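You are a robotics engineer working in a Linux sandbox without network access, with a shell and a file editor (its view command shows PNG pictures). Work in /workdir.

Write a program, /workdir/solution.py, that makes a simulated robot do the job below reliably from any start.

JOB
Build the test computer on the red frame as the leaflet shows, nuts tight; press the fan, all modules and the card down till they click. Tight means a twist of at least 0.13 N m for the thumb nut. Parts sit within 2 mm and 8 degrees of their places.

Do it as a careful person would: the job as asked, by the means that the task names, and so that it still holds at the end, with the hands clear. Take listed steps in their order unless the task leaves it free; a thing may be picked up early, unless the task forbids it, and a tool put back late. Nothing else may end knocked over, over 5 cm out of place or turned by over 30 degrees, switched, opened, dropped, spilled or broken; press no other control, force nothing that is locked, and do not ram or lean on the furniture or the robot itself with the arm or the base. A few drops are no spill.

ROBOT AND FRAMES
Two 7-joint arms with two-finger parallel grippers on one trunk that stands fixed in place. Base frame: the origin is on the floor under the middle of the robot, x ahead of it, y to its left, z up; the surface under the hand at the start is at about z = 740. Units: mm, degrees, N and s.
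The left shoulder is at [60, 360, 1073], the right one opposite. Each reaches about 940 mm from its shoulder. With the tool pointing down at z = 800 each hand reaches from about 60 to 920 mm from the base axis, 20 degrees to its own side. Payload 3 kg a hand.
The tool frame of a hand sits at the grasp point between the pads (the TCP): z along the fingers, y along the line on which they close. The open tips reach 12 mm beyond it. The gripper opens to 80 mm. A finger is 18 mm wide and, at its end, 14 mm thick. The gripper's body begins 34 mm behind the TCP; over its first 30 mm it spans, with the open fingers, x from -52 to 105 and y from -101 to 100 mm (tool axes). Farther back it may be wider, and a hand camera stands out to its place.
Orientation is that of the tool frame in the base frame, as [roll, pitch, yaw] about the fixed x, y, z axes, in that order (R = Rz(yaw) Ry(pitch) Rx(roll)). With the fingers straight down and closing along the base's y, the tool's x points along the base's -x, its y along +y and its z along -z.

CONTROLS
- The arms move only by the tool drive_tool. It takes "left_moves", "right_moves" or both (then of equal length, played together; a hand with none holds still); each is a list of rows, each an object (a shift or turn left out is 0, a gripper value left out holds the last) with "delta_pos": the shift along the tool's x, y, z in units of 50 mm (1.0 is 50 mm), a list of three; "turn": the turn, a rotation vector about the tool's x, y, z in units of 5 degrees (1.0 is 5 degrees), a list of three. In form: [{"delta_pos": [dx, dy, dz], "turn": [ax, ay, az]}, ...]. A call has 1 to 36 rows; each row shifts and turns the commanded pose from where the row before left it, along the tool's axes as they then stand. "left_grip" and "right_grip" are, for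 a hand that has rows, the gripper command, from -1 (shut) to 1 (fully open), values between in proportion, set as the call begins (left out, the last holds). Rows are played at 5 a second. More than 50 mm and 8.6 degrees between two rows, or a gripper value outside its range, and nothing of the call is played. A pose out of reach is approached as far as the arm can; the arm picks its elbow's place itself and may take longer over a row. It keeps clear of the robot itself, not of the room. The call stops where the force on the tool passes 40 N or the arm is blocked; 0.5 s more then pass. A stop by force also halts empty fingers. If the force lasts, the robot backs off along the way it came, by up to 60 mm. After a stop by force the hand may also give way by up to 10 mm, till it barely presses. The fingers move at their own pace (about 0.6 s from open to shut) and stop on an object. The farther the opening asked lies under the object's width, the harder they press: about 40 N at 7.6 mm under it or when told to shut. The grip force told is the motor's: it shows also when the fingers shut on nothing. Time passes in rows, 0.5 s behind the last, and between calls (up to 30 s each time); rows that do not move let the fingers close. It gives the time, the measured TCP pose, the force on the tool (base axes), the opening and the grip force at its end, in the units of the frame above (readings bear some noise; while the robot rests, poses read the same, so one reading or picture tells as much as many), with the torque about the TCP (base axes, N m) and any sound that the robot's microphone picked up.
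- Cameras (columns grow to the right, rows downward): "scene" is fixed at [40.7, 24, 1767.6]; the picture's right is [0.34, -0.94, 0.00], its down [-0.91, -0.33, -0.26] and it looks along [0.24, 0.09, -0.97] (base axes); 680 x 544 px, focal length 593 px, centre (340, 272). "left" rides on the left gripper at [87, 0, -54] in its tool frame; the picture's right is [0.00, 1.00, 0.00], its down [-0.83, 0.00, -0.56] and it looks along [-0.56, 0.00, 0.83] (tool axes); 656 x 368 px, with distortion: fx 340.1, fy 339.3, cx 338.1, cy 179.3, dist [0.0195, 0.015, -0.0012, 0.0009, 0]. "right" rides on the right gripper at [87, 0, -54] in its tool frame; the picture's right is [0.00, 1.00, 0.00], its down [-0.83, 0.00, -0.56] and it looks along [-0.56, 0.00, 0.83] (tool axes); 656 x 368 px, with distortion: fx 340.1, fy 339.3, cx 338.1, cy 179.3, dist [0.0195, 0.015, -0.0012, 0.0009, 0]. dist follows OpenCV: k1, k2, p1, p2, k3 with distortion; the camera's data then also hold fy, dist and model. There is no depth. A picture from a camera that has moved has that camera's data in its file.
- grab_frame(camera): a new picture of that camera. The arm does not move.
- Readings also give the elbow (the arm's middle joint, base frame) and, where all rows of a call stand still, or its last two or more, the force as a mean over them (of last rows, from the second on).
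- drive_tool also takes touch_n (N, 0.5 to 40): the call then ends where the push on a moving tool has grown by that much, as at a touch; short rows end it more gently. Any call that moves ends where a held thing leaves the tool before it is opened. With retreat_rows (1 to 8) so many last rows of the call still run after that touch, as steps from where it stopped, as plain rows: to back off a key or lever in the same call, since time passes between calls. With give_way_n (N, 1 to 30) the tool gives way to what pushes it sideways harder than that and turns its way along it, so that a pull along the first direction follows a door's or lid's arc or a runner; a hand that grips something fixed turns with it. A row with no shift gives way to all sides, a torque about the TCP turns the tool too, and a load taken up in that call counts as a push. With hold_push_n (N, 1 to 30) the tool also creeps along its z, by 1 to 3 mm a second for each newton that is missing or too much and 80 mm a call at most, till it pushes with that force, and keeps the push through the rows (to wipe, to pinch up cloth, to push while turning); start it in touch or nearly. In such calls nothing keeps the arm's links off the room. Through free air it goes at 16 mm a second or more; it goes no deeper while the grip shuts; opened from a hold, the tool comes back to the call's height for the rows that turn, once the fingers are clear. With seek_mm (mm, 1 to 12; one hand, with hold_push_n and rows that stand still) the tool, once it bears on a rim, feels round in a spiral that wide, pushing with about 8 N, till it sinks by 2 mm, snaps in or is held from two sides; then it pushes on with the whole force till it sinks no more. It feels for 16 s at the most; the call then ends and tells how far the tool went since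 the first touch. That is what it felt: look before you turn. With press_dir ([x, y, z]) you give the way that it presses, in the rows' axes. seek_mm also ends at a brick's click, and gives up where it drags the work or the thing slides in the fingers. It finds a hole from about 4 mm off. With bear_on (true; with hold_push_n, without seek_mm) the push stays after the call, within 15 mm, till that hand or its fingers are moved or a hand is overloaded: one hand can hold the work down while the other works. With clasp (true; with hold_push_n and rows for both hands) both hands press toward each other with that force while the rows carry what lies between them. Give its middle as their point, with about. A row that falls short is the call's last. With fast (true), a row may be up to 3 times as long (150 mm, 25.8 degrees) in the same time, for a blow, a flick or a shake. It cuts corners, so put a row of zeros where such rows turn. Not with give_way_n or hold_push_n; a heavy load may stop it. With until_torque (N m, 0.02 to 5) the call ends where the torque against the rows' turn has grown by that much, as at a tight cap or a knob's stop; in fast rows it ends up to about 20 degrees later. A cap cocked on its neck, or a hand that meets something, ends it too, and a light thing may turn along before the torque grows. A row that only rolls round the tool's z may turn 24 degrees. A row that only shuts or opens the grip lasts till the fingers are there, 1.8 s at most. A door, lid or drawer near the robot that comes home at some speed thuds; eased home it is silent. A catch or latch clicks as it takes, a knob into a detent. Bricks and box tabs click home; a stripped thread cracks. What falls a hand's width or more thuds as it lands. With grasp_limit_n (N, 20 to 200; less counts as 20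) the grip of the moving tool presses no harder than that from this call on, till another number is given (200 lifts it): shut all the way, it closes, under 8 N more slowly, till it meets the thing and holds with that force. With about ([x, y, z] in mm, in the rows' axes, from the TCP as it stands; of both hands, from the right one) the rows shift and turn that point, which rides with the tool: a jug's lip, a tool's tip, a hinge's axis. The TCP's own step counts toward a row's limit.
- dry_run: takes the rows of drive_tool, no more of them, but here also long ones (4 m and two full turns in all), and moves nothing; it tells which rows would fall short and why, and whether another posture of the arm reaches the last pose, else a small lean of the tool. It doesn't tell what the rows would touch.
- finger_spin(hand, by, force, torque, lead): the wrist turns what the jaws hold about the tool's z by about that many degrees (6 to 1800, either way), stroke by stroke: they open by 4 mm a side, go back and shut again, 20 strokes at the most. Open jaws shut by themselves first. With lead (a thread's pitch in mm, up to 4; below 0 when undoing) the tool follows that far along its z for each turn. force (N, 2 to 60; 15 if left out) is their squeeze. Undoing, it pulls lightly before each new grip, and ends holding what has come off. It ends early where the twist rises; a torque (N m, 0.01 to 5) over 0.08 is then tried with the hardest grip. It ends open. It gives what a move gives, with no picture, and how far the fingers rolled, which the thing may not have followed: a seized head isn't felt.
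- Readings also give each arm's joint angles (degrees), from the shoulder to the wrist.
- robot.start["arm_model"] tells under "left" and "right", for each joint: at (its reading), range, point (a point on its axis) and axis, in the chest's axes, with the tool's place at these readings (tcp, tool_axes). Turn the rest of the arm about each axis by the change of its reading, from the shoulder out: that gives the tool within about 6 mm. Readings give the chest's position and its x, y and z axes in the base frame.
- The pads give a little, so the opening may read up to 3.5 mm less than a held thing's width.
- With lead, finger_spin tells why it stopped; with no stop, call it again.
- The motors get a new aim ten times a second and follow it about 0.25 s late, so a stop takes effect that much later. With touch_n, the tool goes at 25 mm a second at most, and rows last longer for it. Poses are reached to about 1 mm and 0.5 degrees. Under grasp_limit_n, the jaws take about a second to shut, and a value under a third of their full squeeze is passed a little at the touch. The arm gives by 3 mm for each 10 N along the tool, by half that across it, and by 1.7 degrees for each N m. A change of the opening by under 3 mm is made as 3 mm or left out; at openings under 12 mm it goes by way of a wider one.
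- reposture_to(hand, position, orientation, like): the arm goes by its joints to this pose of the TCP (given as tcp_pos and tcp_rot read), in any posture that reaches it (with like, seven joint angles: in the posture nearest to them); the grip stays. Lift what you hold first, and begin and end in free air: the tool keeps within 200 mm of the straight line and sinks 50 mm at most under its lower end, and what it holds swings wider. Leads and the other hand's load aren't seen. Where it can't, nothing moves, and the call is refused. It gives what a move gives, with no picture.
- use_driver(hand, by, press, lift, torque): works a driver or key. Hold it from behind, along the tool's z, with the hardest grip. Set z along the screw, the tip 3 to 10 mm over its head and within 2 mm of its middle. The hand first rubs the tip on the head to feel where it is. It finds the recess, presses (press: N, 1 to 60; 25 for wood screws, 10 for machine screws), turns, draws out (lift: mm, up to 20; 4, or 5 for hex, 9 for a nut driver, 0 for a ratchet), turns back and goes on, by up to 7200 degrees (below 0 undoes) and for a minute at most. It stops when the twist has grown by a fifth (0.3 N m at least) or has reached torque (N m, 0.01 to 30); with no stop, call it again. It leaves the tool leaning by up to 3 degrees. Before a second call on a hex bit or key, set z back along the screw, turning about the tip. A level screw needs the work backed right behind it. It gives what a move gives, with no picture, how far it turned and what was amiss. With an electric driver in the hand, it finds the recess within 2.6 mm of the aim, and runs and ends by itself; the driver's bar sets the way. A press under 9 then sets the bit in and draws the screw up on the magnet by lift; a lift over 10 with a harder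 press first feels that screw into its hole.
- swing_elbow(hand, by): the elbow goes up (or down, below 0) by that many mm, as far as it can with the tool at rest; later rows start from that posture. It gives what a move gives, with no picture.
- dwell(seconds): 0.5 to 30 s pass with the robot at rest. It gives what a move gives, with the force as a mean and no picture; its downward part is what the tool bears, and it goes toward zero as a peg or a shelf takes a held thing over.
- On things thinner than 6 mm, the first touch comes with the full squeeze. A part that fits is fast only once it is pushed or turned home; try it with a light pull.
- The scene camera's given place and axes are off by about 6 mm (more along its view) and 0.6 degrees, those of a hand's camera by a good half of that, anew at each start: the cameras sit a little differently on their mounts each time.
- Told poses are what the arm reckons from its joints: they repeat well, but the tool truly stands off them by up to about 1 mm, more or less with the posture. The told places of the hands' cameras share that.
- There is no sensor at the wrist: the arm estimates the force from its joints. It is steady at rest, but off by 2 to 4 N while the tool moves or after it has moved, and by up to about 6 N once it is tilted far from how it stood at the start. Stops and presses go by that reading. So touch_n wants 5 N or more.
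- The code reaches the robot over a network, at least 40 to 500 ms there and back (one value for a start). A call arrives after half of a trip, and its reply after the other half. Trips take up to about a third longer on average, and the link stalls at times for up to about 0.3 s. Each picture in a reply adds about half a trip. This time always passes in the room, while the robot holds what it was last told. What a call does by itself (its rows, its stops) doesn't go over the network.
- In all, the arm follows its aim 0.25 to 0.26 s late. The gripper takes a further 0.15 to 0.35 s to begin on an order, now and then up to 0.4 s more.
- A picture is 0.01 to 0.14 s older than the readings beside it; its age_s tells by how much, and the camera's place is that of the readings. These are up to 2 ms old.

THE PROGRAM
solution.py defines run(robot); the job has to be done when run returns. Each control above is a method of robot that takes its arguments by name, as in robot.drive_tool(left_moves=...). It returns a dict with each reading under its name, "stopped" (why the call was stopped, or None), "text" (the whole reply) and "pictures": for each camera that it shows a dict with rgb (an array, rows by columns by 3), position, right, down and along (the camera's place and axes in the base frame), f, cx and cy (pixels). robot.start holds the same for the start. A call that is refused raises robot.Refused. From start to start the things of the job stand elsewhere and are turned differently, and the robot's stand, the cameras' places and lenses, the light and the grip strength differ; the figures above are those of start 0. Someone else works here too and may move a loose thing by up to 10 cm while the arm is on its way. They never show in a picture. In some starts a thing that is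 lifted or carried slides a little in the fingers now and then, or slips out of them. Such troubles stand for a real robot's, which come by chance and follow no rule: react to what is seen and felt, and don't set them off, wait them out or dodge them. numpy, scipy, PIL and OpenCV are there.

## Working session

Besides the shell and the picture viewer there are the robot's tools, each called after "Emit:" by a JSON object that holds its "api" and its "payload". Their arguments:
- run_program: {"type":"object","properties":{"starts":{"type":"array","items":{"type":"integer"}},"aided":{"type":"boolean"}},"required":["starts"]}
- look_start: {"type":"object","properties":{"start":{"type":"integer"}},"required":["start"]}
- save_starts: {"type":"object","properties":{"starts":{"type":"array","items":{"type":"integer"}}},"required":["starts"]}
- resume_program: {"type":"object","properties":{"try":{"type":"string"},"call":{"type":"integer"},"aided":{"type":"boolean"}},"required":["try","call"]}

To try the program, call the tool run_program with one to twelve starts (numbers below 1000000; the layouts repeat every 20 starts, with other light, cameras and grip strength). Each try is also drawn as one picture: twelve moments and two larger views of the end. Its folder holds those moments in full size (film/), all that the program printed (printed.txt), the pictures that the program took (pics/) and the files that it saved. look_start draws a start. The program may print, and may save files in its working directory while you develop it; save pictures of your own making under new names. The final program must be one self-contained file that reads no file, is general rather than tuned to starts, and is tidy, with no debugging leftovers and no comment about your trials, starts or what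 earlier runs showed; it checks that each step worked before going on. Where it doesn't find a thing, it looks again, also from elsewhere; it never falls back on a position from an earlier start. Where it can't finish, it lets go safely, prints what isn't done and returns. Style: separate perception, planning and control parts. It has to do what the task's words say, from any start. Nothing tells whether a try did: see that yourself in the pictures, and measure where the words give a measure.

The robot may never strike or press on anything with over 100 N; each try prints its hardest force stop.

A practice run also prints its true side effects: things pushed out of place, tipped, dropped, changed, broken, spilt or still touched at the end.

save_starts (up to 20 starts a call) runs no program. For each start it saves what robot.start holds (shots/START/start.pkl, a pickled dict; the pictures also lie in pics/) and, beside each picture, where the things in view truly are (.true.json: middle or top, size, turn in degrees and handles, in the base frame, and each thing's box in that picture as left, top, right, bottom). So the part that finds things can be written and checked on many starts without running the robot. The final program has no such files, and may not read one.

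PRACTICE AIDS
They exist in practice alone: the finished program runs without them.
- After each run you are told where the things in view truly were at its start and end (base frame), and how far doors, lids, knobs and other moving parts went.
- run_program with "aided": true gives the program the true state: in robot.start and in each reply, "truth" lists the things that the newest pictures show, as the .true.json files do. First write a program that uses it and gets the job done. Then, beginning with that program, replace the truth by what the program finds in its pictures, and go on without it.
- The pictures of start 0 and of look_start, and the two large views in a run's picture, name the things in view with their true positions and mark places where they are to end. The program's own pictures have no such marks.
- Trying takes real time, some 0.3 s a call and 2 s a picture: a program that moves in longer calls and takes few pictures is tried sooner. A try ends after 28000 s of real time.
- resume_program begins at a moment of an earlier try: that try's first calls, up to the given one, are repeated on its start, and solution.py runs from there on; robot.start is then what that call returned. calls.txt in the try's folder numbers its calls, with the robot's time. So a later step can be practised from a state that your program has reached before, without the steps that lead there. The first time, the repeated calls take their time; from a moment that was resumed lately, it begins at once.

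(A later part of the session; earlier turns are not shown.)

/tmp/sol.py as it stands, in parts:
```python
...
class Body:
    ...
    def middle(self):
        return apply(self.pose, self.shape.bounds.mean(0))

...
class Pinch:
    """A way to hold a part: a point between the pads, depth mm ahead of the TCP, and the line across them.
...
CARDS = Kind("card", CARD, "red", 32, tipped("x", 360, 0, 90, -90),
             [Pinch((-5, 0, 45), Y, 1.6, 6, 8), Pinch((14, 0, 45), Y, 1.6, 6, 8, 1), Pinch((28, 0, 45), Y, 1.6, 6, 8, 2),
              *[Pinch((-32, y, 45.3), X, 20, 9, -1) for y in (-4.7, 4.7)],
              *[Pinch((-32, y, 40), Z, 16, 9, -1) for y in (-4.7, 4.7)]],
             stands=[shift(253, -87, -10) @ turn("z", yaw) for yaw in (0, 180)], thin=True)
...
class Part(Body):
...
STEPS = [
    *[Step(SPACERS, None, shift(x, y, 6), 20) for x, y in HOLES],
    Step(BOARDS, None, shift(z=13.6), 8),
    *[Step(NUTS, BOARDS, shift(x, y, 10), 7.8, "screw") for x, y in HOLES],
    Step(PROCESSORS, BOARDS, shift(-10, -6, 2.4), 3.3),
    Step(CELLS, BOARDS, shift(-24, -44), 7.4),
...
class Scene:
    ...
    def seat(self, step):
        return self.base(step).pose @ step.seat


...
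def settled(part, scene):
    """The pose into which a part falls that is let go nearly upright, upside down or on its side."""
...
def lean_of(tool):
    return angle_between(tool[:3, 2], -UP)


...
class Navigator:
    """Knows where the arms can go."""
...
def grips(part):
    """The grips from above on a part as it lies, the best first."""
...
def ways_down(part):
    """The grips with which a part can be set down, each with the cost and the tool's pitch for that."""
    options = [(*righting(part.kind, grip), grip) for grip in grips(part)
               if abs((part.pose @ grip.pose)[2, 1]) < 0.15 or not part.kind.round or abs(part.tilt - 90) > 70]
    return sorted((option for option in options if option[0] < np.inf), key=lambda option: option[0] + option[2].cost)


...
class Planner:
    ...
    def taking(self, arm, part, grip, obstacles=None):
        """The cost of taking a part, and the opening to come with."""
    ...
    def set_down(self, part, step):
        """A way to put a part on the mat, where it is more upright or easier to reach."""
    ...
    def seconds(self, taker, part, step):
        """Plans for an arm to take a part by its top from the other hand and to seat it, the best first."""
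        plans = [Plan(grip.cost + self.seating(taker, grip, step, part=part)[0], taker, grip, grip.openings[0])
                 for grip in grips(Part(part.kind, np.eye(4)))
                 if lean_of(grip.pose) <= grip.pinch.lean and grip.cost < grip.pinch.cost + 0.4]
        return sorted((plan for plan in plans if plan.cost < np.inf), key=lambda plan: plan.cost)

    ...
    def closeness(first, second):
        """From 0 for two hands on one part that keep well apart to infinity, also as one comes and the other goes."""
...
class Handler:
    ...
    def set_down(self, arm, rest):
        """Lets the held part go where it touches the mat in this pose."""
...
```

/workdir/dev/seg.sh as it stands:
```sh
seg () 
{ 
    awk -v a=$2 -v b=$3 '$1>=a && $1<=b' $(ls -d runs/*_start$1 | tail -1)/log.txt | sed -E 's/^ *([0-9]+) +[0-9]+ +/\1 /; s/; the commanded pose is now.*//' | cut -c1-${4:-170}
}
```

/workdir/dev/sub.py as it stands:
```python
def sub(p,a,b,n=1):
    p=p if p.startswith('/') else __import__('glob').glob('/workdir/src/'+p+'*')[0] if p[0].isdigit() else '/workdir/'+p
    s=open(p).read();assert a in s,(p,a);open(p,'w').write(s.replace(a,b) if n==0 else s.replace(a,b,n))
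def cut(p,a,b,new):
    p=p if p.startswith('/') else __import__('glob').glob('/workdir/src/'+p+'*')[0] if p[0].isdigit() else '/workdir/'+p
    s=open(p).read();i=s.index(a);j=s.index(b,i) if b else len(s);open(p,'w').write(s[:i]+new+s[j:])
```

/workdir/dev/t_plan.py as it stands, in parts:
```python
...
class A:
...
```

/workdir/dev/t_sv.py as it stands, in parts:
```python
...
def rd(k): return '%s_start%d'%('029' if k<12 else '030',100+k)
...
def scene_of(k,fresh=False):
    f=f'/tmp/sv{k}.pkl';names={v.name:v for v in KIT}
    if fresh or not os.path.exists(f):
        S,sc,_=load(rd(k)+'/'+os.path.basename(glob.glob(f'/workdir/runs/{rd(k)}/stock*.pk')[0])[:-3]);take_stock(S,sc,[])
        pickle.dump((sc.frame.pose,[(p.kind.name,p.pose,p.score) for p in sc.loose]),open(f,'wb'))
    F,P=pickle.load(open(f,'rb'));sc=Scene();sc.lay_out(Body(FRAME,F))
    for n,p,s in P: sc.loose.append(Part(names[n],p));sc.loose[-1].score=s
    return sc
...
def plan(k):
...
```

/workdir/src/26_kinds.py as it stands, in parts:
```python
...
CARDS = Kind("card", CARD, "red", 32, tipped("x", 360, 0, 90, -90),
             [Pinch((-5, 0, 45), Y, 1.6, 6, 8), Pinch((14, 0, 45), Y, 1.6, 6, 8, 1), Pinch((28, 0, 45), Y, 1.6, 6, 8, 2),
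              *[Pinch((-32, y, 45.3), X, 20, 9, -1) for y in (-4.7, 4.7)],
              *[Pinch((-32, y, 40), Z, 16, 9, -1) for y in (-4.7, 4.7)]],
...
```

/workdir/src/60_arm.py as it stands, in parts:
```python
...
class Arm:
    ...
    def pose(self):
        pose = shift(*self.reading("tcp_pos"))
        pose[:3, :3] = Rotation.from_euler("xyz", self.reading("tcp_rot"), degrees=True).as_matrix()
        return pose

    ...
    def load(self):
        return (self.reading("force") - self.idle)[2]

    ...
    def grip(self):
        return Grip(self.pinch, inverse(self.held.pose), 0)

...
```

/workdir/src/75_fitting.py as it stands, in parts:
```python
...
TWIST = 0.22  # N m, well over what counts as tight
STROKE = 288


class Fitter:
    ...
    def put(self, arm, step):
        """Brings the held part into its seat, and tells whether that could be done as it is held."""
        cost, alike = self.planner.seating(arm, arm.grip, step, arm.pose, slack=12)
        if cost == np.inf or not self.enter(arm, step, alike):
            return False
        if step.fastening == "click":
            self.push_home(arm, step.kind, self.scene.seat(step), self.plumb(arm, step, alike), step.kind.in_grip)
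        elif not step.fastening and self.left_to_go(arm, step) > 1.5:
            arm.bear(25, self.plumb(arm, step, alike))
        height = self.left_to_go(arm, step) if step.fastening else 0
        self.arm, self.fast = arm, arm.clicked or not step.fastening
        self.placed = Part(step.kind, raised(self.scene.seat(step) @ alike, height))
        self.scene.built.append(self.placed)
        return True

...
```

```bash
cd /workdir; cat src/56_grasping.py
```

```text
# ----------------------------------------------------------------------------
# Planning, third part: how a part gets from where it lies to its seat
# ----------------------------------------------------------------------------

ON_ITS_SIDE = 20  # the cost of each quarter turn by which a part that is set down still has to be righted


class Grip:
    """A pinch with the tool's pose in the part's axes, which keeps clear of the ground by being lifted."""

    def __init__(self, pinch, pose, cost, lift=0.0):
        self.pinch, self.pose, self.cost, self.lift = pinch, pose, cost, lift
        self.openings = [min(max(pinch.width + spare, 13), WIDEST) for spare in (13, 6)]
        self.release = min(max(pinch.width + 2.5, 12.5), WIDEST)


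def grips(part):
    """The grips from above on a part as it lies, the best first."""
    found, twists = [], [turn("y", tilt) @ turn("z", flip) for tilt in np.arange(-180, 180, 7.5) for flip in (0, 180)]
    for pinch, twist in itertools.product(part.kind.pinches, twists):
        tool = backed(part.pose @ pinch.pose @ twist, pinch.depth)
        if tool[2, 2] < -0.67 and abs(tool[2, 1]) < 0.45:
            lean, upward = lean_of(tool), unit(UP - tool[:3, 1] * tool[2, 1])
            askew = min(angle_between(tool[:3, 2], sense * axis) for axis in part.pose[:3, :3].T for sense in (1, -1))
            leeway = max(lean / 9, askew / 6.5 * part.kind.thin, np.linalg.norm(part.pose[2, :3] * pinch.leeway))
            for lift in np.arange(0, 1.6 + leeway + pinch.low, 1.5) if askew < 4 or not pinch.square else ():
                pose = inverse(part.pose) @ shift(*lift * upward) @ tool
                found.append(Grip(pinch, pose, pinch.cost + 0.4 * lift + (lean / 25) ** 2 + 4 * tool[2, 1] ** 2, lift))
    return sorted(found, key=lambda grip: grip.cost)


def righting(kind, grip):
    """The cost and the tool's pitch for setting a part down as upright as it can be left.

    A round part may be let go while it still leans, as it then tips over by itself.
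    """
    best, hand = (np.inf, None), np.r_[finger_cloud(round(grip.openings[1])), PALM_CLOUD + (0, 0, 3)]
    for pitch in np.arange(-45, 48, 3.75):
        tool = turn("y", pitch) @ DOWN
        part = Part(kind, tool @ inverse(grip.pose))
        part.pose = part.upturned
        quarters = round(part.tilt / 90) * kind.round
        lean = part.slope if kind.thin else abs(part.tilt - 90 * quarters)
        cost = ON_ITS_SIDE * quarters + 12 * kind.thin + (lean / 8) ** 2
        if cost < best[0] and lean < (21 if kind.round else 8):
            if apply(tool, hand)[:, 2].min() > part.cloud[:, 2].min() + 0.5:
                best = cost, pitch
    return best


def ways_down(part):
    """The grips with which a part can be set down, each with the cost and the tool's pitch for that."""
    options = [(*righting(part.kind, grip), grip) for grip in grips(part)
               if abs((part.pose @ grip.pose)[2, 1]) < 0.15 or not part.kind.round or abs(part.tilt - 90) > 70]
    return sorted((option for option in options if option[0] < np.inf), key=lambda option: option[0] + option[2].cost)


class Plan:
    """Who takes a part with which grip and opening, and where it is to go.

    It goes to its seat, or else to a pose on the mat (rest), or else to a pose in the air (meeting), where the
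    other hand goes on by a second plan.
    """

    def __init__(self, cost, arm=None, grip=None, opening=None, rest=None, meeting=None, second=None):
        self.cost, self.arm, self.grip, self.opening = cost, arm, grip, opening
        self.rest, self.meeting, self.second = rest, meeting, second


class Planner:
    def __init__(self, navigator):
        self.scene, self.arms, self.strain = navigator.scene, navigator.arms, navigator.strain
        self.failed = []  # arms and tool poses with which a part could not be taken

    @staticmethod
    def crowding(tool, gap, obstacles, least=0.3):
        """From 0 for a hand with room to infinity for one that would touch something."""
        free = hand_room(tool, gap, obstacles)
        return np.inf if free < least else 0.8 * max(2 - free, 0) + 0.1 * max(6 - free, 0)

    def taking(self, arm, part, grip, obstacles=None):
        """The cost of taking a part, and the opening to come with."""
        tool, obstacles = part.pose @ grip.pose, obstacles or self.scene.obstacles(part)
        closing = hand_room(tool, grip.pinch.width, obstacles)
        if closing < 0.2:
            return np.inf, None
        cost = grip.cost + 2 * max(1.5 - closing, 0) + self.strain(arm, tool) + 0.7 * arm.parked
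        for other, pose in self.failed:
            step = difference(tool, pose)
            cost += (np.linalg.norm(step[:3]) < 20) * (3 * (other is arm) + 2 * (np.linalg.norm(step[3:]) < 20))
        if cost < np.inf:
            cost += 0.5 * self.strain(arm, backed(tool, HOVER))
        if cost < np.inf and hand_room(tool, grip.openings[1], [part]) > 0.3:
            crowding, opening = min((self.crowding(tool, opening, obstacles) + extra, opening)
                                    for opening, extra in zip(grip.openings, (0, 0.8)))
            if crowding < np.inf and all(hand_room(backed(tool, back), opening, obstacles) > 1 for back in (25, HOVER)):
                return cost + crowding, opening
        return np.inf, None

    def seating(self, arm, grip, step, start=None, part=None, slack=0):
        """The cost of putting a part in its seat, and the turn in which it goes there."""
        seat, options = self.scene.seat(step), []
        for alike in step.kind.alike:
            tool = seat @ alike @ grip.pose
            lean = angle_between(tool[:3, 2], -seat[:3, 2])
            if lean <= grip.pinch.lean + slack * (grip.pinch.lean > 0):
                twist = 0 if start is None else np.linalg.norm(difference(tool, start)[3:]) / 200
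                options.append(((lean / 12) ** 2 + twist, alike, tool))
        best = np.inf, None
        for cost, alike, tool in sorted(options, key=lambda option: option[0]):
            if cost < best[0]:
                cost += self.strain(arm, tool)
            if cost < best[0] - 0.2:
                cost += self.crowding(tool, grip.pinch.width - 1, self.scene.obstacles(part), -0.5)
            if cost < best[0] - 0.2 and self.strain(arm, raised(tool, HOVER)) < np.inf:
                best = cost, alike
        turning = self.strain(arm, seat @ shift(z=15) @ turn("z", 90) @ DOWN) if step.fastening == "screw" else 0
        return best[0] + turning, best[1]

    def plan(self, part, step):
        """The best way to get a part into its seat, or a step nearer to it."""
        if part.kind is CELLS and part.slope < 45:
            return self.lift_cell(part, step)
        best = self.direct(part, step)
        if best.cost > 12 and part.kind.thin:
            best = min(best, self.hand_over(part, step), key=lambda plan: plan.cost)
        if best.cost > (25 if part.kind.thin else 12):
            best = min(best, self.set_down(part, step), key=lambda plan: plan.cost)
        return best

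    def lift_cell(self, part, step):
        """A lying cell is the same all round, so it is given the spin in which it is best handed over."""
        options, start = [], part.pose
        for angle in range(0, 360, 20):
            part.pose = start @ cell_spin(angle)
            options.append((self.hand_over(part, step, min([plan.cost for plan, _ in options], default=np.inf)), part.pose))
        plan, part.pose = min(options, key=lambda option: option[0].cost)
        return plan

    def direct(self, part, step):
        best = Plan(np.inf)
        usable = [grip for grip in grips(part)
                  if min(lean_of(alike @ grip.pose) for alike in part.kind.alike) <= grip.pinch.lean]
        for tried, grip in enumerate(usable):
            if grip.cost + 0.02 * tried >= best.cost - 0.3:
                break
            for arm in self.arms:
                cost, opening = self.taking(arm, part, grip)
                if cost < best.cost - 0.2:
                    cost += self.seating(arm, grip, step, part.pose @ grip.pose, part)[0]
                    best = min(best, Plan(cost, arm, grip, opening), key=lambda plan: plan.cost)
        return best

    def regrip(self, arm, part):
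        """How to take hold of a part in its seat, to turn it."""
        best, obstacles = Plan(np.inf), self.scene.obstacles(part)
        for grip in grips(part):
            if grip.pinch.cost == 0 and lean_of(grip.pose) <= min(grip.pinch.lean, 8):
                tool, opening = part.pose @ grip.pose, grip.openings[1]
                if hand_room(tool, opening, obstacles) < 0.3:
                    opening = grip.pinch.width + 2.5
                cost = grip.cost + self.strain(arm, tool) + np.linalg.norm(difference(tool, arm.pose)[3:]) / 100
                cost += self.crowding(tool, opening, obstacles, -1.5)
                best = min(best, Plan(cost, arm, grip, opening), key=lambda plan: plan.cost)
        return best

    def pressing(self, arm, part):
        """The best pose for shut fingertips that lie across the top of a part in its seat."""
        obstacles, top = self.scene.obstacles(part), part.pose @ shift(z=part.shape.bounds[1, 2] + TIPS)
        return min((top @ turn("z", yaw) @ DOWN for yaw in (90, -90, 60, -60, 120, -120)),
                   key=lambda tool: self.strain(arm, tool) + self.crowding(tool, 0, obstacles, -1)
                   + np.linalg.norm(difference(tool, arm.pose)[3:]) / 200)

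    def free_places(self, part):
        """Places on the mat with room for a part, the best first."""
        points = apply(self.scene.mat.pose, [(x, y, -10) for x in range(-300, 361, 15) for y in range(-170, 101, 15)])
        obstacles = self.scene.obstacles(part, self.scene.mat)
        size = part.shape.radius if part.kind.round else np.median(np.diff(part.shape.bounds, axis=0)) / 2
        free = np.min([body.distance(points + (0, 0, z)) for body in obstacles for z in (8, 30)], 0) - size
        edge = np.min([points[:, :2] - points[:, :2].min(0), points[:, :2].max(0) - points[:, :2]], (0, 2))
        reach = np.array([np.linalg.norm((points - arm.kinematics.shoulder)[:, :2], axis=1) for arm in self.arms])
        usable = (free > 14) & (edge + 8 > size) & ((reach > 340) & (reach < 680)).any(0)
        order = np.argsort(np.linalg.norm(points - part.middle, axis=1) / 15 - np.minimum(free, 50))
        places = []
        for point in points[order][usable[order]]:
            if len(places) < 8 and all(np.linalg.norm(point - other) > 50 for other in places):
                places.append(point)
        return places

    def resting(self, arm, part, grip, pitch, places, sequel=lambda rest: 0):
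        """The cost of setting a part down, with that of what is to follow, and its pose as it is let go."""
        best, obstacles = (np.inf, None), self.scene.obstacles(part)
        for rank, point in enumerate(places):
            for yaw in yaws(30):
                rest = Part(part.kind, yaw @ turn("y", pitch) @ DOWN @ inverse(grip.pose))
                rest.pose = shift(*point - (*rest.middle[:2], rest.cloud[:, 2].min())) @ rest.pose
                tool = rest.pose @ grip.pose
                cost = 0.3 * rank + self.strain(arm, tool)
                if cost < best[0] - 0.3 and room(rest.cloud, self.scene.obstacles(part, self.scene.mat)) < 6:
                    continue
                if cost < best[0] - 0.3:
                    cost += self.crowding(tool, grip.openings[1], obstacles) + self.strain(arm, raised(tool, HOVER))
                if cost < best[0] - 0.3:
                    best = min(best, (cost + sequel(rest), rest.pose), key=lambda entry: entry[0])
            if best[0] < 0.3 * rank + 3:
                break
        return best

    def way_back(self, arm):
        """A pose in which the held part can be let go."""
        kind, grip = arm.held.kind, arm.grip
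        for pose in [self.scene.free_stand(kind), arm.home] if edge_on(arm.held) else [arm.home]:
            tool = pose @ grip.pose
            if self.strain(arm, tool) + self.crowding(tool, grip.openings[1], self.scene.obstacles(), -1) < np.inf:
                return pose
        part = Part(kind, arm.home)
        return self.resting(arm, part, grip, righting(part.kind, grip)[1] or 0, self.free_places(part))[1]

    def onward(self, part, step, stance):
        """Arms and grips that bring a part on from the way it rests, each with the cost of what follows."""
        if part.kind.thin:
            return [(giver, grip, second.cost) for giver, taker in itertools.permutations(self.arms)
                    for second in self.seconds(taker, part, step) if lean_of(second.grip.pose) < 1
                    for grip in grips(stance)[:16] if self.closeness(grip, second.grip) < 2]
        if stance.tilt > 45:
            return [(arm, grip, max(cost % ON_ITS_SIDE + grip.cost - 8, 0)) for cost, _, grip in ways_down(stance)
                    for arm in self.arms if cost < ON_ITS_SIDE * round(stance.tilt / 90)]
        tops = [grip for grip in grips(stance) if grip.pinch.lean > 0][:12]
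        seatings = [min(self.seating(arm, grip, step, part=part)[0] for grip in tops[:2]) for arm in self.arms]
        return [(arm, grip, cost) for grip in tops for arm, cost in zip(self.arms, seatings)]

    def sequel(self, part, step):
        """A function that tells how hard it is to go on with a part once it has been set down in some pose."""
        ways = {}

        def cost_after(rest):
            later = Part(part.kind, rest.pose)
            later.pose = settled(later, self.scene)
            stance = tuple(np.round(later.pose[2, :3]))
            if stance not in ways:
                ways[stance] = self.onward(part, step, later)
            for arm, grip, more in ways[stance]:
                cost = more + self.taking(arm, later, grip, self.scene.obstacles(part))[0] - grip.cost
                if cost < 8:
                    return cost / 2
            return np.inf

        return cost_after

    def set_down(self, part, step):
        """A way to put a part on the mat, where it is more upright or easier to reach."""
        best, places, sequel = Plan(np.inf), self.free_places(part), self.sequel(part, step)
        for cost, pitch, grip in ways_down(part) if places else ():
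            if 6 + cost + grip.cost >= best.cost - 4:
                break
            for arm in self.arms:
                taking, opening = self.taking(arm, part, grip)
                if 6 + cost + taking < best.cost - 2:
                    more, rest = self.resting(arm, part, grip, pitch, places, sequel)
                    best = min(best, Plan(6 + cost + taking + more, arm, grip, opening, rest), key=lambda plan: plan.cost)
        return best

    def seconds(self, taker, part, step):
        """Plans for an arm to take a part by its top from the other hand and to seat it, the best first."""
        plans = [Plan(grip.cost + self.seating(taker, grip, step, part=part)[0], taker, grip, grip.openings[0])
                 for grip in grips(Part(part.kind, np.eye(4)))
                 if lean_of(grip.pose) <= grip.pinch.lean and grip.cost < grip.pinch.cost + 0.4]
        return sorted((plan for plan in plans if plan.cost < np.inf), key=lambda plan: plan.cost)

    def hand_over(self, part, step, limit=np.inf):
        """A way for one hand to lift a thin part and for the other to take it by its top, if it costs less than limit."""
        best = Plan(limit)
        for giver, taker in itertools.permutations(self.arms):
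            seconds = None
            for grip in grips(part):
                if 8 + grip.cost >= best.cost - 1:
                    break
                taking, opening = self.taking(giver, part, grip)
                if 8 + taking >= best.cost - 1:
                    continue
                seconds = self.seconds(taker, part, step) if seconds is None else seconds
                for second in seconds:
                    cost = 8 + taking + second.cost
                    if cost < best.cost - 0.5:
                        cost += self.closeness(grip, second.grip)
                    if cost < best.cost - 0.5:
                        more, meeting = self.meeting(giver, grip, taker, second.grip)
                        if cost + more < best.cost:
                            best = Plan(cost + more, giver, grip, opening, meeting=meeting, second=second)
        return best if best.arm else Plan(np.inf)

    @staticmethod
    def closeness(first, second):
        """From 0 for two hands on one part that keep well apart to infinity, also as one comes and the other goes."""
        least = 6
        for coming, going, gap in ((0, 0, first.pinch.width), (20, 0, first.pinch.width), (HOVER, 0, first.pinch.width),
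                                   (0, 20, first.openings[1]), (0, HOVER, first.openings[1])):
            least = min(least, hand_room(backed(second.pose, coming), second.openings[0],
                                         hand_bodies(backed(first.pose, going), gap)))
            if least < 1.5:
                return np.inf
        return 6 - least

    def meeting(self, giver, first, taker, second):
        """The cost of the best pose in the air for a part that both hands hold, each leaning in from its own side."""
        a, b = first.pose[:3, 2], second.pose[:3, 2]
        across = unit(taker.kinematics.shoulder - giver.kinematics.shoulder)
        middle = (giver.kinematics.shoulder + taker.kinematics.shoulder) / 2
        upright = frame_from(across, -UP, (0, 0, 0)) @ inverse(frame_from(a - b, a + b, first.pose[:3, 3]))
        best = np.inf, None
        for ahead, yaw, roll, pitch in itertools.product((400, 330), (0, -25, 25), (0, -18, 18), (0, -25, 25)):
            pose = shift(middle[0] + ahead, middle[1], CARRYING_HEIGHT + 50) @ turn([roll, pitch, yaw]) @ upright
            cost = (abs(yaw) + abs(roll) + abs(pitch)) / 60
            for (arm, grip), back in itertools.product(((giver, first), (taker, second)), (0, 2 * HOVER)):
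                if cost < best[0]:
                    cost += 0.5 * self.strain(arm, backed(pose @ grip.pose, back))
            if cost < best[0] and min(hand_room(pose @ grip.pose, 20, self.scene.obstacles()) for grip in (first, second)) > 7:
                best = cost, pose
        return best
```

```bash
cd /workdir; cat > dev/e.py <<'E'
from sub import *
sub('75','step.kind.in_grip)','\n                           IN_GRIP.get(step.kind, (20,)))')
sub('75',', \n',',\n')
sub('75','''STROKE = 288
''','''STROKE = 288
IN_GRIP = {CARDS: (20, 27, 34)}  # the card tips in its slot once it is let go, so it is pressed harder while held
''')
sub('26',''', Pinch((28, 0, 45), Y, 1.6, 6, 8, 2),''',''',''')
E
dev/py dev/e.py; cat > dev/t_card.py <<'E'
from t_sv import *
def card(k):
    sc=scene_of(k);st=pickle.load(open(f'/workdir/runs/{rd(k)}/start.pkl','rb'));arms=[A(s,st) for s in ('right','left')];pl=Planner(Navigator(sc,arms));t0=time.time()
    for step in STEPS[:16]:
        ps=[p for p in sc.loose if p.kind is step.kind]
        if ps: sc.loose.remove(ps[0])
        sc.built.append(Part(step.kind,sc.seat(step)))
    step=STEPS[16];p=[p for p in sc.loose if p.kind is CARDS][0];s='%s t%d '%(p.middle[:2].round(),p.tilt)
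    for _ in range(3):
        P=pl.plan(p,step)
        if P.cost==np.inf: s+='FAIL';break
        s+=' %s%d %s^%d'%(P.arm.side[0].upper(),P.cost,P.grip.pinch.pose[:3,3],lean_of(p.pose@P.grip.pose))
        if P.meeting is not None: s+=' H x%d'%P.second.grip.pinch.pose[0,3]
        if P.rest is None: break
        t=Part(p.kind,P.rest);s+='>t%d>'%t.tilt;p.pose=settled(t,sc)
    return f'{k} {time.time()-t0:.0f}s {s}'
if __name__=='__main__':
    from multiprocessing import Pool
    cv2.setNumThreads(1)
    for r in Pool(2).imap(card,[int(a) for a in sys.argv[1:]] or range(20)): print(r,flush=True)
E
ls /tmp/sv*.pkl | wc -l; timeout 550 dev/py dev/t_card.py
```

```text
20
0 6s [ 366. -140.] t91  L11 [-32.    4.7  40. ]^17 H x14
1 5s [ 365. -195.] t80  R13 [-32.    4.7  45.3]^9 H x14
2 33s [ 274. -263.] t70 FAIL
3 3s [ 235. -159.] t93  R12 [-32.    4.7  45.3]^19 H x14
4 7s [ 375. -151.] t74  L13 [-32.    4.7  40. ]^22 H x14
5 3s [ 659. -141.] t87  R15 [-32.    4.7  45.3]^2 H x14
6 4s [ 469. -312.] t91  R12 [-32.    4.7  45.3]^14 H x14
7 6s [267. -25.] t91  L11 [-32.    4.7  40. ]^16 H x14
8 6s [ 307. -172.] t85  L12 [-32.    4.7  45.3]^8 H x14
9 3s [535. -80.] t122  R11 [-32.   -4.7  45.3]^2 H x14
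10 4s [ 543. -349.] t93  R12 [-32.    4.7  45.3]^11 H x14
11 3s [ 552. -217.] t87  R11 [-32.    4.7  45.3]^17 H x14
12 3s [ 224. -259.] t97  R13 [-32.    4.7  40. ]^28 H x-5
13 0s [ 390. -275.] t1  R0 [-5.  0. 45.]^1
14 5s [ 542. -249.] t94  R11 [-32.    4.7  45.3]^11 H x14
15 0s [ 340. -124.] t1  L0 [-5.  0. 45.]^1
16 0s [ 339. -125.] t3  L0 [-5.  0. 45.]^3
17 16s [ 204. -207.] t79 FAIL
18 3s [ 664. -231.] t92  R12 [-32.    4.7  45.3]^13 H x14
19 4s [ 285. -415.] t79  R12 [-32.    4.7  40. ]^26 H x14
```

```bash
cd /workdir; sed -i 's/if self.closeness(grip, second.grip) < 2\]/if self.closeness(grip, second.grip) < 4]/' src/56_grasping.py; timeout 550 dev/py dev/t_card.py 2 17; . dev/seg.sh; awk '$1>=718 && $1<=786' runs/036_start202/log.txt | sed -E 's/^ *([0-9]+) +[0-9]+ +/\1 /' | cut -c1-170
```

```text
2 45s [ 274. -263.] t70 FAIL
17 14s [ 204. -207.] t79 FAIL
720 base board 0.68 [ 0.2 -0.2 -0.7  0.2] total [-0.1  9.  -0.1 -2.7]
720 sits True 0.60 [0.1 0.1 0.4] t0.2 
720 === step 16 card real 2445
720 take card [ 274.5 -263.3  750.2] t70 right cost 24.4 lean 17 open 33 rest 
723 reloc card 0.71 [-1.3 -0.2  1.6 -1.1  2.7 -0.5] t72 
725 reloc card 0.55 [-0.   0.  -0.3 -0.4 -0.6  0. ] t72 
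730 closed gap 0.0 [ 8.1 -1.3 23.8] F [-0.3 -2.   1.3]
730 TROUBLE Lost the card was missed by the fingers
736 stock - [] + card(274,-263 t73 s83) n 18
736 take card [ 274.7 -263.5  747.8] t73 right cost 27.9 lean 20 open 33 rest 
739 reloc card 0.50 [ 0.2 -0.1  0.8 -1.4 -2.9  0.1] t70 
741 reloc card 0.68 [-0.6  0.3 -0.1 -0.2  0.6  0.1] t70 
744 closed gap 18.6 [-0.4  0.   0.1] F [-1.  -0.4  2.8]
745 ! drive_tool ['stopped in row 2 (right hand): the held thing left the tool; the commanded pose is now the measured one']
745 TROUBLE Lost the card is no longer in the hand
751 stock - [] + card(273,-268 t73 s81) n 18
751 take card [ 273.8 -268.9  747.1] t73 right cost 28.5 lean 20 open 33 rest 
754 reloc card 0.62 [-0.1 -0.   1.8 -1.7 -0.5 -0.1] t72 
756 reloc card 0.64 [-0.7  0.5 -0.2  0.2  0.7  0. ] t72 
759 closed gap 18.6 [-0.2  0.1  0.2] F [ 1.5 -1.5  2.5]
760 ! drive_tool ['stopped in row 3 (right hand): the held thing left the tool; the commanded pose is now the measured one']
760 TROUBLE Lost the card is no longer in the hand
766 stock - [] + card(255,-266 t80 s86) n 18
766 take card [ 255.5 -266.6  746.2] t80 right cost 24.9 lean 28 open 33 rest 
769 reloc card 0.60 [-0.1  0.  -0.5 -0.8 -1.1  0.2] t79 
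769 take card [ 255.4 -266.5  746.3] t79 right cost 24.6 lean 30 open 29 rest 
773 reloc card 0.60 [-0.3  0.2  2.   0.2  1.4 -0.2] t80 
775 reloc card 0.59 [ 0.  -0.3 -0.4 -0.1 -0.6 -0. ] t79 
777 closed gap 14.5 [ 0.4 -0.2 -0.2] F [0.3 0.5 0.4]
782 held 0.50 [ 0.4 -0.   0.2 -0.2  0.2  0.1] [-31.5  40.    1.1] 
784 touch_down 1 left -34.2 (-94.3 -206.9|-126.2 3.0 -125.61)  -> left -41.2 (-94.7 -207.2|-126.2 3.0 -125.61) F[-0.8  0.8  1.5] gap 14.5
786 take card [ 335.3 -100.9  754.8] t90 right cost 11.4 lean 7 open 33  handover
```

```bash
cd /workdir; for f in runs/0{2,3,4}*/log.txt; do awk -v f=$(basename $(dirname $f)) '/take card/{if(s)print f,s; s=$0; gsub(/ +/," ",s); sub(/^ ?[0-9]+ [0-9]+ take card/,"",s); n=0} s&&/closed gap/{s=s" G"$5} s&&/TROUBLE/{t=$0; sub(/.*TROUBLE/,"",t); s=s" !"substr(t,1,45)} /=== step 17/{if(s)print f,s; s=""} END{if(s)print f,s}' $f; done | cut -c1-200 | grep -v "t[0-9] " | head -70
```

```text
031_start122  [ 274.2 -263.6 750.7] t70 right cost 24.4 lean 18 open 33 rest  G0.0 ! Lost the fingers missed the card
031_start122  [ 273.7 -263.8 750.9] t72 right cost 27.9 lean 42 open 29 rest  G15.0
031_start122  [ 335.5 -102.2 754.8] t89 right cost 10.6 lean 0 open 33 handover G18.7 G0.9 G0.9
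031_start126  [ 469.4 -311.5 753.7] t90 right cost 10.9 lean 5 open 33 handover G18.8 G1.0 G1.0
032_start129  [535.5 -78.9 766.5] t122 right cost 11.5 lean 2 open 33 handover G18.8 G0.9
034_start120  [ 366. -140.3 752.2] t91 left cost 11.2 lean 16 open 29 handover G14.4 G0.8 ! Trouble the right hand was stopped on its wa ! Lost the card does not sit in its seat
035_start141  [ 364.6 -193.2 745.6] t79 right cost 12.2 lean 10 open 33 handover G18.6 ! Lost the card is no longer in the hand
035_start141  [ 365.6 -192. 746.3] t82 right cost 12.0 lean 15 open 33 handover G18.6 ! Lost the card is no longer in the hand
035_start141  [ 364.8 -192.5 749.9] t91 right cost 11.9 lean 6 open 33 handover G18.6 G0.9
035_start148  [ 306.6 -172.6 751.8] t86 right cost 12.2 lean 7 open 33 handover G18.8 ! Lost the card is no longer in the hand
035_start148  [ 306.4 -173.9 753.4] t87 right cost 12.2 lean 14 open 29 handover G14.6 G0.7
035_start154  [ 544. -250.6 750. ] t92 right cost 11.4 lean 6 open 33 handover G18.6 ! Lost the card is no longer in the hand
035_start154  [ 540.6 -260.2 749.5] t95 right cost 11.3 lean 2 open 33 handover G18.6 G0.6
036_start200  [ 365.9 -140.5 752.4] t92 right cost 11.9 lean 2 open 29 handover G14.6 G0.7 ! Lost the card does not sit in its seat
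036_start201  [ 364.9 -194.2 745.9] t79 right cost 12.1 lean 10 open 33 handover G18.7 G0.8
036_start202  [ 274.5 -263.3 750.2] t70 right cost 24.4 lean 17 open 33 rest  G0.0 ! Lost the card was missed by the fingers
036_start202  [ 274.7 -263.5 747.8] t73 right cost 27.9 lean 20 open 33 rest  G18.6 ! Lost the card is no longer in the hand
036_start202  [ 273.8 -268.9 747.1] t73 right cost 28.5 lean 20 open 33 rest  G18.6 ! Lost the card is no longer in the hand
036_start202  [ 255.5 -266.6 746.2] t80 right cost 24.9 lean 28 open 33 rest 
036_start202  [ 255.4 -266.5 746.3] t79 right cost 24.6 lean 30 open 29 rest  G14.5
036_start202  [ 335.3 -100.9 754.8] t90 right cost 11.4 lean 7 open 33 handover G18.6 G0.7
036_start203  [ 235.4 -159.1 747.9] t93 right cost 12.2 lean 18 open 33 handover G18.6 G0.6
036_start204  [ 373.7 -152. 748.6] t75 right cost 12.1 lean 14 open 33 handover G18.6 G0.7
036_start206  [ 468.5 -311.3 752.9] t90 right cost 12.3 lean 17 open 29 handover G14.7 G0.8 ! Lost the card does not sit in its seat
036_start207  [268. -23.7 752.5] t91 right cost 11.5 lean 8 open 33 handover G18.8 G0.8
037_start201  [ 364.5 -194.5 745.1] t80 right cost 12.2 lean 9 open 33 handover G18.7 G0.8
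037_start203  [ 235.8 -158.5 748.7] t93 right cost 13.0 lean 18 open 33 handover G18.6 G0.6
037_start206  [ 468.7 -311.2 753.1] t90 right cost 12.1 lean 15 open 33 handover G18.8 G0.8
037_start207  [267.9 -23.6 752.7] t91 left cost 11.2 lean 7 open 33 handover G18.8 G0.8
```

```bash
cd /workdir; cat > dev/e.py <<'E'
from sub import *
sub('26','Pinch((-32, y, 45.3), X, 20, 9, -1)','Pinch((-32, y, 45.3), X, 20, 9, -1, 4)')
sub('56','''                    for second in self.seconds(taker, part, step) if lean_of(second.grip.pose) < 1
''','''                    for second in self.seconds(taker, part, step)
''')
E
dev/py dev/e.py; timeout 550 dev/py dev/t_card.py
```

```text
0 3s [ 366. -140.] t91  L11 [-32.    4.7  40. ]^17 H x14
1 5s [ 365. -195.] t80  L14 [-32.    4.7  40. ]^25 H x14
2 58s [ 274. -263.] t70 FAIL
3 3s [ 235. -159.] t93  R12 [-32.    4.7  40. ]^22 H x14
4 6s [ 375. -151.] t74  L13 [-32.    4.7  40. ]^22 H x14
5 3s [ 659. -141.] t87  R19 [-32.    4.7  45.3]^2 H x14
6 2s [ 469. -312.] t91  R12 [-32.    4.7  40. ]^17 H x14
7 3s [267. -25.] t91  L11 [-32.    4.7  40. ]^16 H x14
8 5s [ 307. -172.] t85  L13 [-32.    4.7  40. ]^16 H x14
9 4s [535. -80.] t122  R15 [-32.   -4.7  45.3]^2 H x14
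10 2s [ 543. -349.] t93  R12 [-32.    4.7  40. ]^21 H x14
11 5s [ 552. -217.] t87  R15 [-32.    4.7  45.3]^17 H x14
12 2s [ 224. -259.] t97  R13 [-32.    4.7  40. ]^28 H x-5
13 0s [ 390. -275.] t1  R0 [-5.  0. 45.]^1
14 4s [ 542. -249.] t94  R13 [-32.    4.7  40. ]^25 H x14
15 0s [ 340. -124.] t1  L0 [-5.  0. 45.]^1
16 0s [ 339. -125.] t3  L0 [-5.  0. 45.]^3
17 17s [ 204. -207.] t79 FAIL
18 3s [ 664. -231.] t92  R16 [-32.    4.7  45.3]^13 H x14
19 2s [ 285. -415.] t79  R12 [-32.    4.7  40. ]^26 H x14
```

```bash
cd /workdir; cat > /tmp/dbg.py <<'E'
from t_sv import *
k=17;sc=scene_of(k);st=pickle.load(open(f'/workdir/runs/{rd(k)}/start.pkl','rb'));arms=[A(s,st) for s in ('right','left')];pl=Planner(Navigator(sc,arms))
for step in STEPS[:16]:
    ps=[p for p in sc.loose if p.kind is step.kind]
    if ps: sc.loose.remove(ps[0])
    sc.built.append(Part(step.kind,sc.seat(step)))
step=STEPS[16];p=[p for p in sc.loose if p.kind is CARDS][0]
W=ways_down(p);print(len(W),[(round(c,1),pi,round(g.cost,1),g.pinch.width,[round(pl.taking(a,p,g)[0],1) for a in arms]) for c,pi,g in W[:12]])
o=pl.onward
def on(part,step,stance):
    r=o(part,step,stance);print('onward',stance.tilt,len(r),[(a.side,g.pinch.width,round(g.cost,1),round(m,1)) for a,g,m in r[:5]])
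    for s in pl.seconds(arms[0],part,step): print(s.grip.pinch.pose[0,3],lean_of(s.grip.pose),s.cost,[(g.pinch.width,round(pl.closeness(g,s.grip),1)) for g in grips(stance)[:16]])
    return r
pl.onward=on;print(pl.set_down(p,step).cost)
E
cp /tmp/dbg.py dev/dbg.py; dev/py dev/dbg.py 2>&1 | sed 's/np.float64//g' | cut -c1-600 | head -30
```

```text
279 [(12.0, (0.0), (0.3), 16, [inf, inf]), (12.0, (0.0), (0.3), 16, [inf, inf]), (12.0, (7.5), (0.4), 16, [inf, inf]), (12.0, (-7.5), (0.4), 16, [inf, inf]), (12.0, (7.5), (0.4), 16, [inf, inf]), (12.0, (-7.5), (0.4), 16, [inf, inf]), (12.0, (-15.0), (0.6), 16, [inf, inf]), (12.0, (15.0), (0.6), 16, [inf, inf]), (12.0, (15.0), (0.8), 16, [inf, inf]), (12.0, (-15.0), (0.8), 16, [inf, inf]), (12.0, (0.0), (0.9), 16, [inf, inf]), (12.0, (0.0), (0.9), 16, [inf, inf])]
onward 90.0 0 []
-5.0 0.0 0.0 [(16, inf), (16, inf), (16, inf), (16, inf), (16, inf), (16, inf), (16, inf), (16, inf), (16, inf), (16, inf), (16, inf), (16, inf), (16, inf), (16, inf), (16, inf), (16, inf)]
-5.0 0.0 0.3104154506637009 [(16, inf), (16, inf), (16, inf), (16, inf), (16, inf), (16, inf), (16, inf), (16, inf), (16, inf), (16, inf), (16, inf), (16, inf), (16, inf), (16, inf), (16, inf), (16, inf)]
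-5.0 7.500000000000012 0.4806249999999914 [(16, inf), (16, inf), (16, inf), (16, inf), (16, inf), (16, inf), (16, inf), (16, inf), (16, inf), (16, inf), (16, inf), (16, inf), (16, inf), (16, inf), (16, inf), (16, inf)]
-5.0 7.500000000000012 0.4806249999999914 [(16, inf), (16, inf), (16, inf), (16, inf), (16, inf), (16, inf), (16, inf), (16, inf), (16, inf), (16, inf), (16, inf), (16, inf), (16, inf), (16, inf), (16, inf), (16, inf)]
-5.0 7.500000000000012 0.621105031079066 [(16, inf), (16, inf), (16, inf), (16, inf), (16, inf), (16, inf), (16, inf), (16, inf), (16, inf), (16, inf), (16, inf), (16, inf), (16, inf), (16, inf), (16, inf), (16, inf)]
-5.0 7.500000000000012 0.9433173412387341 [(16, inf), (16, inf), (16, inf), (16, inf), (16, inf), (16, inf), (16, inf), (16, inf), (16, inf), (16, inf), (16, inf), (16, inf), (16, inf), (16, inf), (16, inf), (16, inf)]
14.0 0.0 1.0 [(16, inf), (16, inf), (16, inf), (16, inf), (16, inf), (16, inf), (16, inf), (16, inf), (16, inf), (16, inf), (16, inf), (16, inf), (16, inf), (16, inf), (16, inf), (16, inf)]
14.0 0.0 1.3629345157607249 [(16, inf), (16, inf), (16, inf), (16, inf), (16, inf), (16, inf), (16, inf), (16, inf), (16, inf), (16, inf), (16, inf), (16, inf), (16, inf), (16, inf), (16, inf), (16, inf)]
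14.0 7.500000000000012 1.4806249999999914 [(16, inf), (16, inf), (16, inf), (16, inf), (16, inf), (16, inf), (16, inf), (16, inf), (16, inf), (16, inf), (16, inf), (16, inf), (16, inf), (16, inf), (16, inf), (16, inf)]
14.0 7.500000000000012 1.4806249999999914 [(16, inf), (16, inf), (16, inf), (16, inf), (16, inf), (16, inf), (16, inf), (16, inf), (16, inf), (16, inf), (16, inf), (16, inf), (16, inf), (16, inf), (16, inf), (16, inf)]
14.0 7.500000000000012 1.6646506892189854 [(16, inf), (16, inf), (16, inf), (16, inf), (16, inf), (16, inf), (16, inf), (16, inf), (16, inf), (16, inf), (16, inf), (16, inf), (16, inf), (16, inf), (16, inf), (16, inf)]
14.0 7.500000000000012 1.9968413643092568 [(16, inf), (16, inf), (16, inf), (16, inf), (16, inf), (16, inf), (16, inf), (16, inf), (16, inf), (16, inf), (16, inf), (16, inf), (16, inf), (16, inf), (16, inf), (16, inf)]
inf
```

```bash
cd /workdir; cat > dev/e.py <<'E'
from sub import *
sub('56','''                    for second in self.seconds(taker, part, step)
''','''                    for second in self.seconds(taker, part, step) if lean_of(second.grip.pose) < 1
''')
sub('56','grips(stance)[:16] if','grips(stance)[:90] if')
E
dev/py dev/e.py; timeout 550 dev/py dev/t_card.py 2 17
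```

```text
2 14s [ 274. -263.] t70  R25 [-32.    4.7  40. ]^34>t90> L12 [-32.    4.7  40. ]^22 H x14
17 9s [ 204. -207.] t79  R25 [-32.    4.7  40. ]^29>t90> R12 [-32.    4.7  40. ]^22 H x14
```

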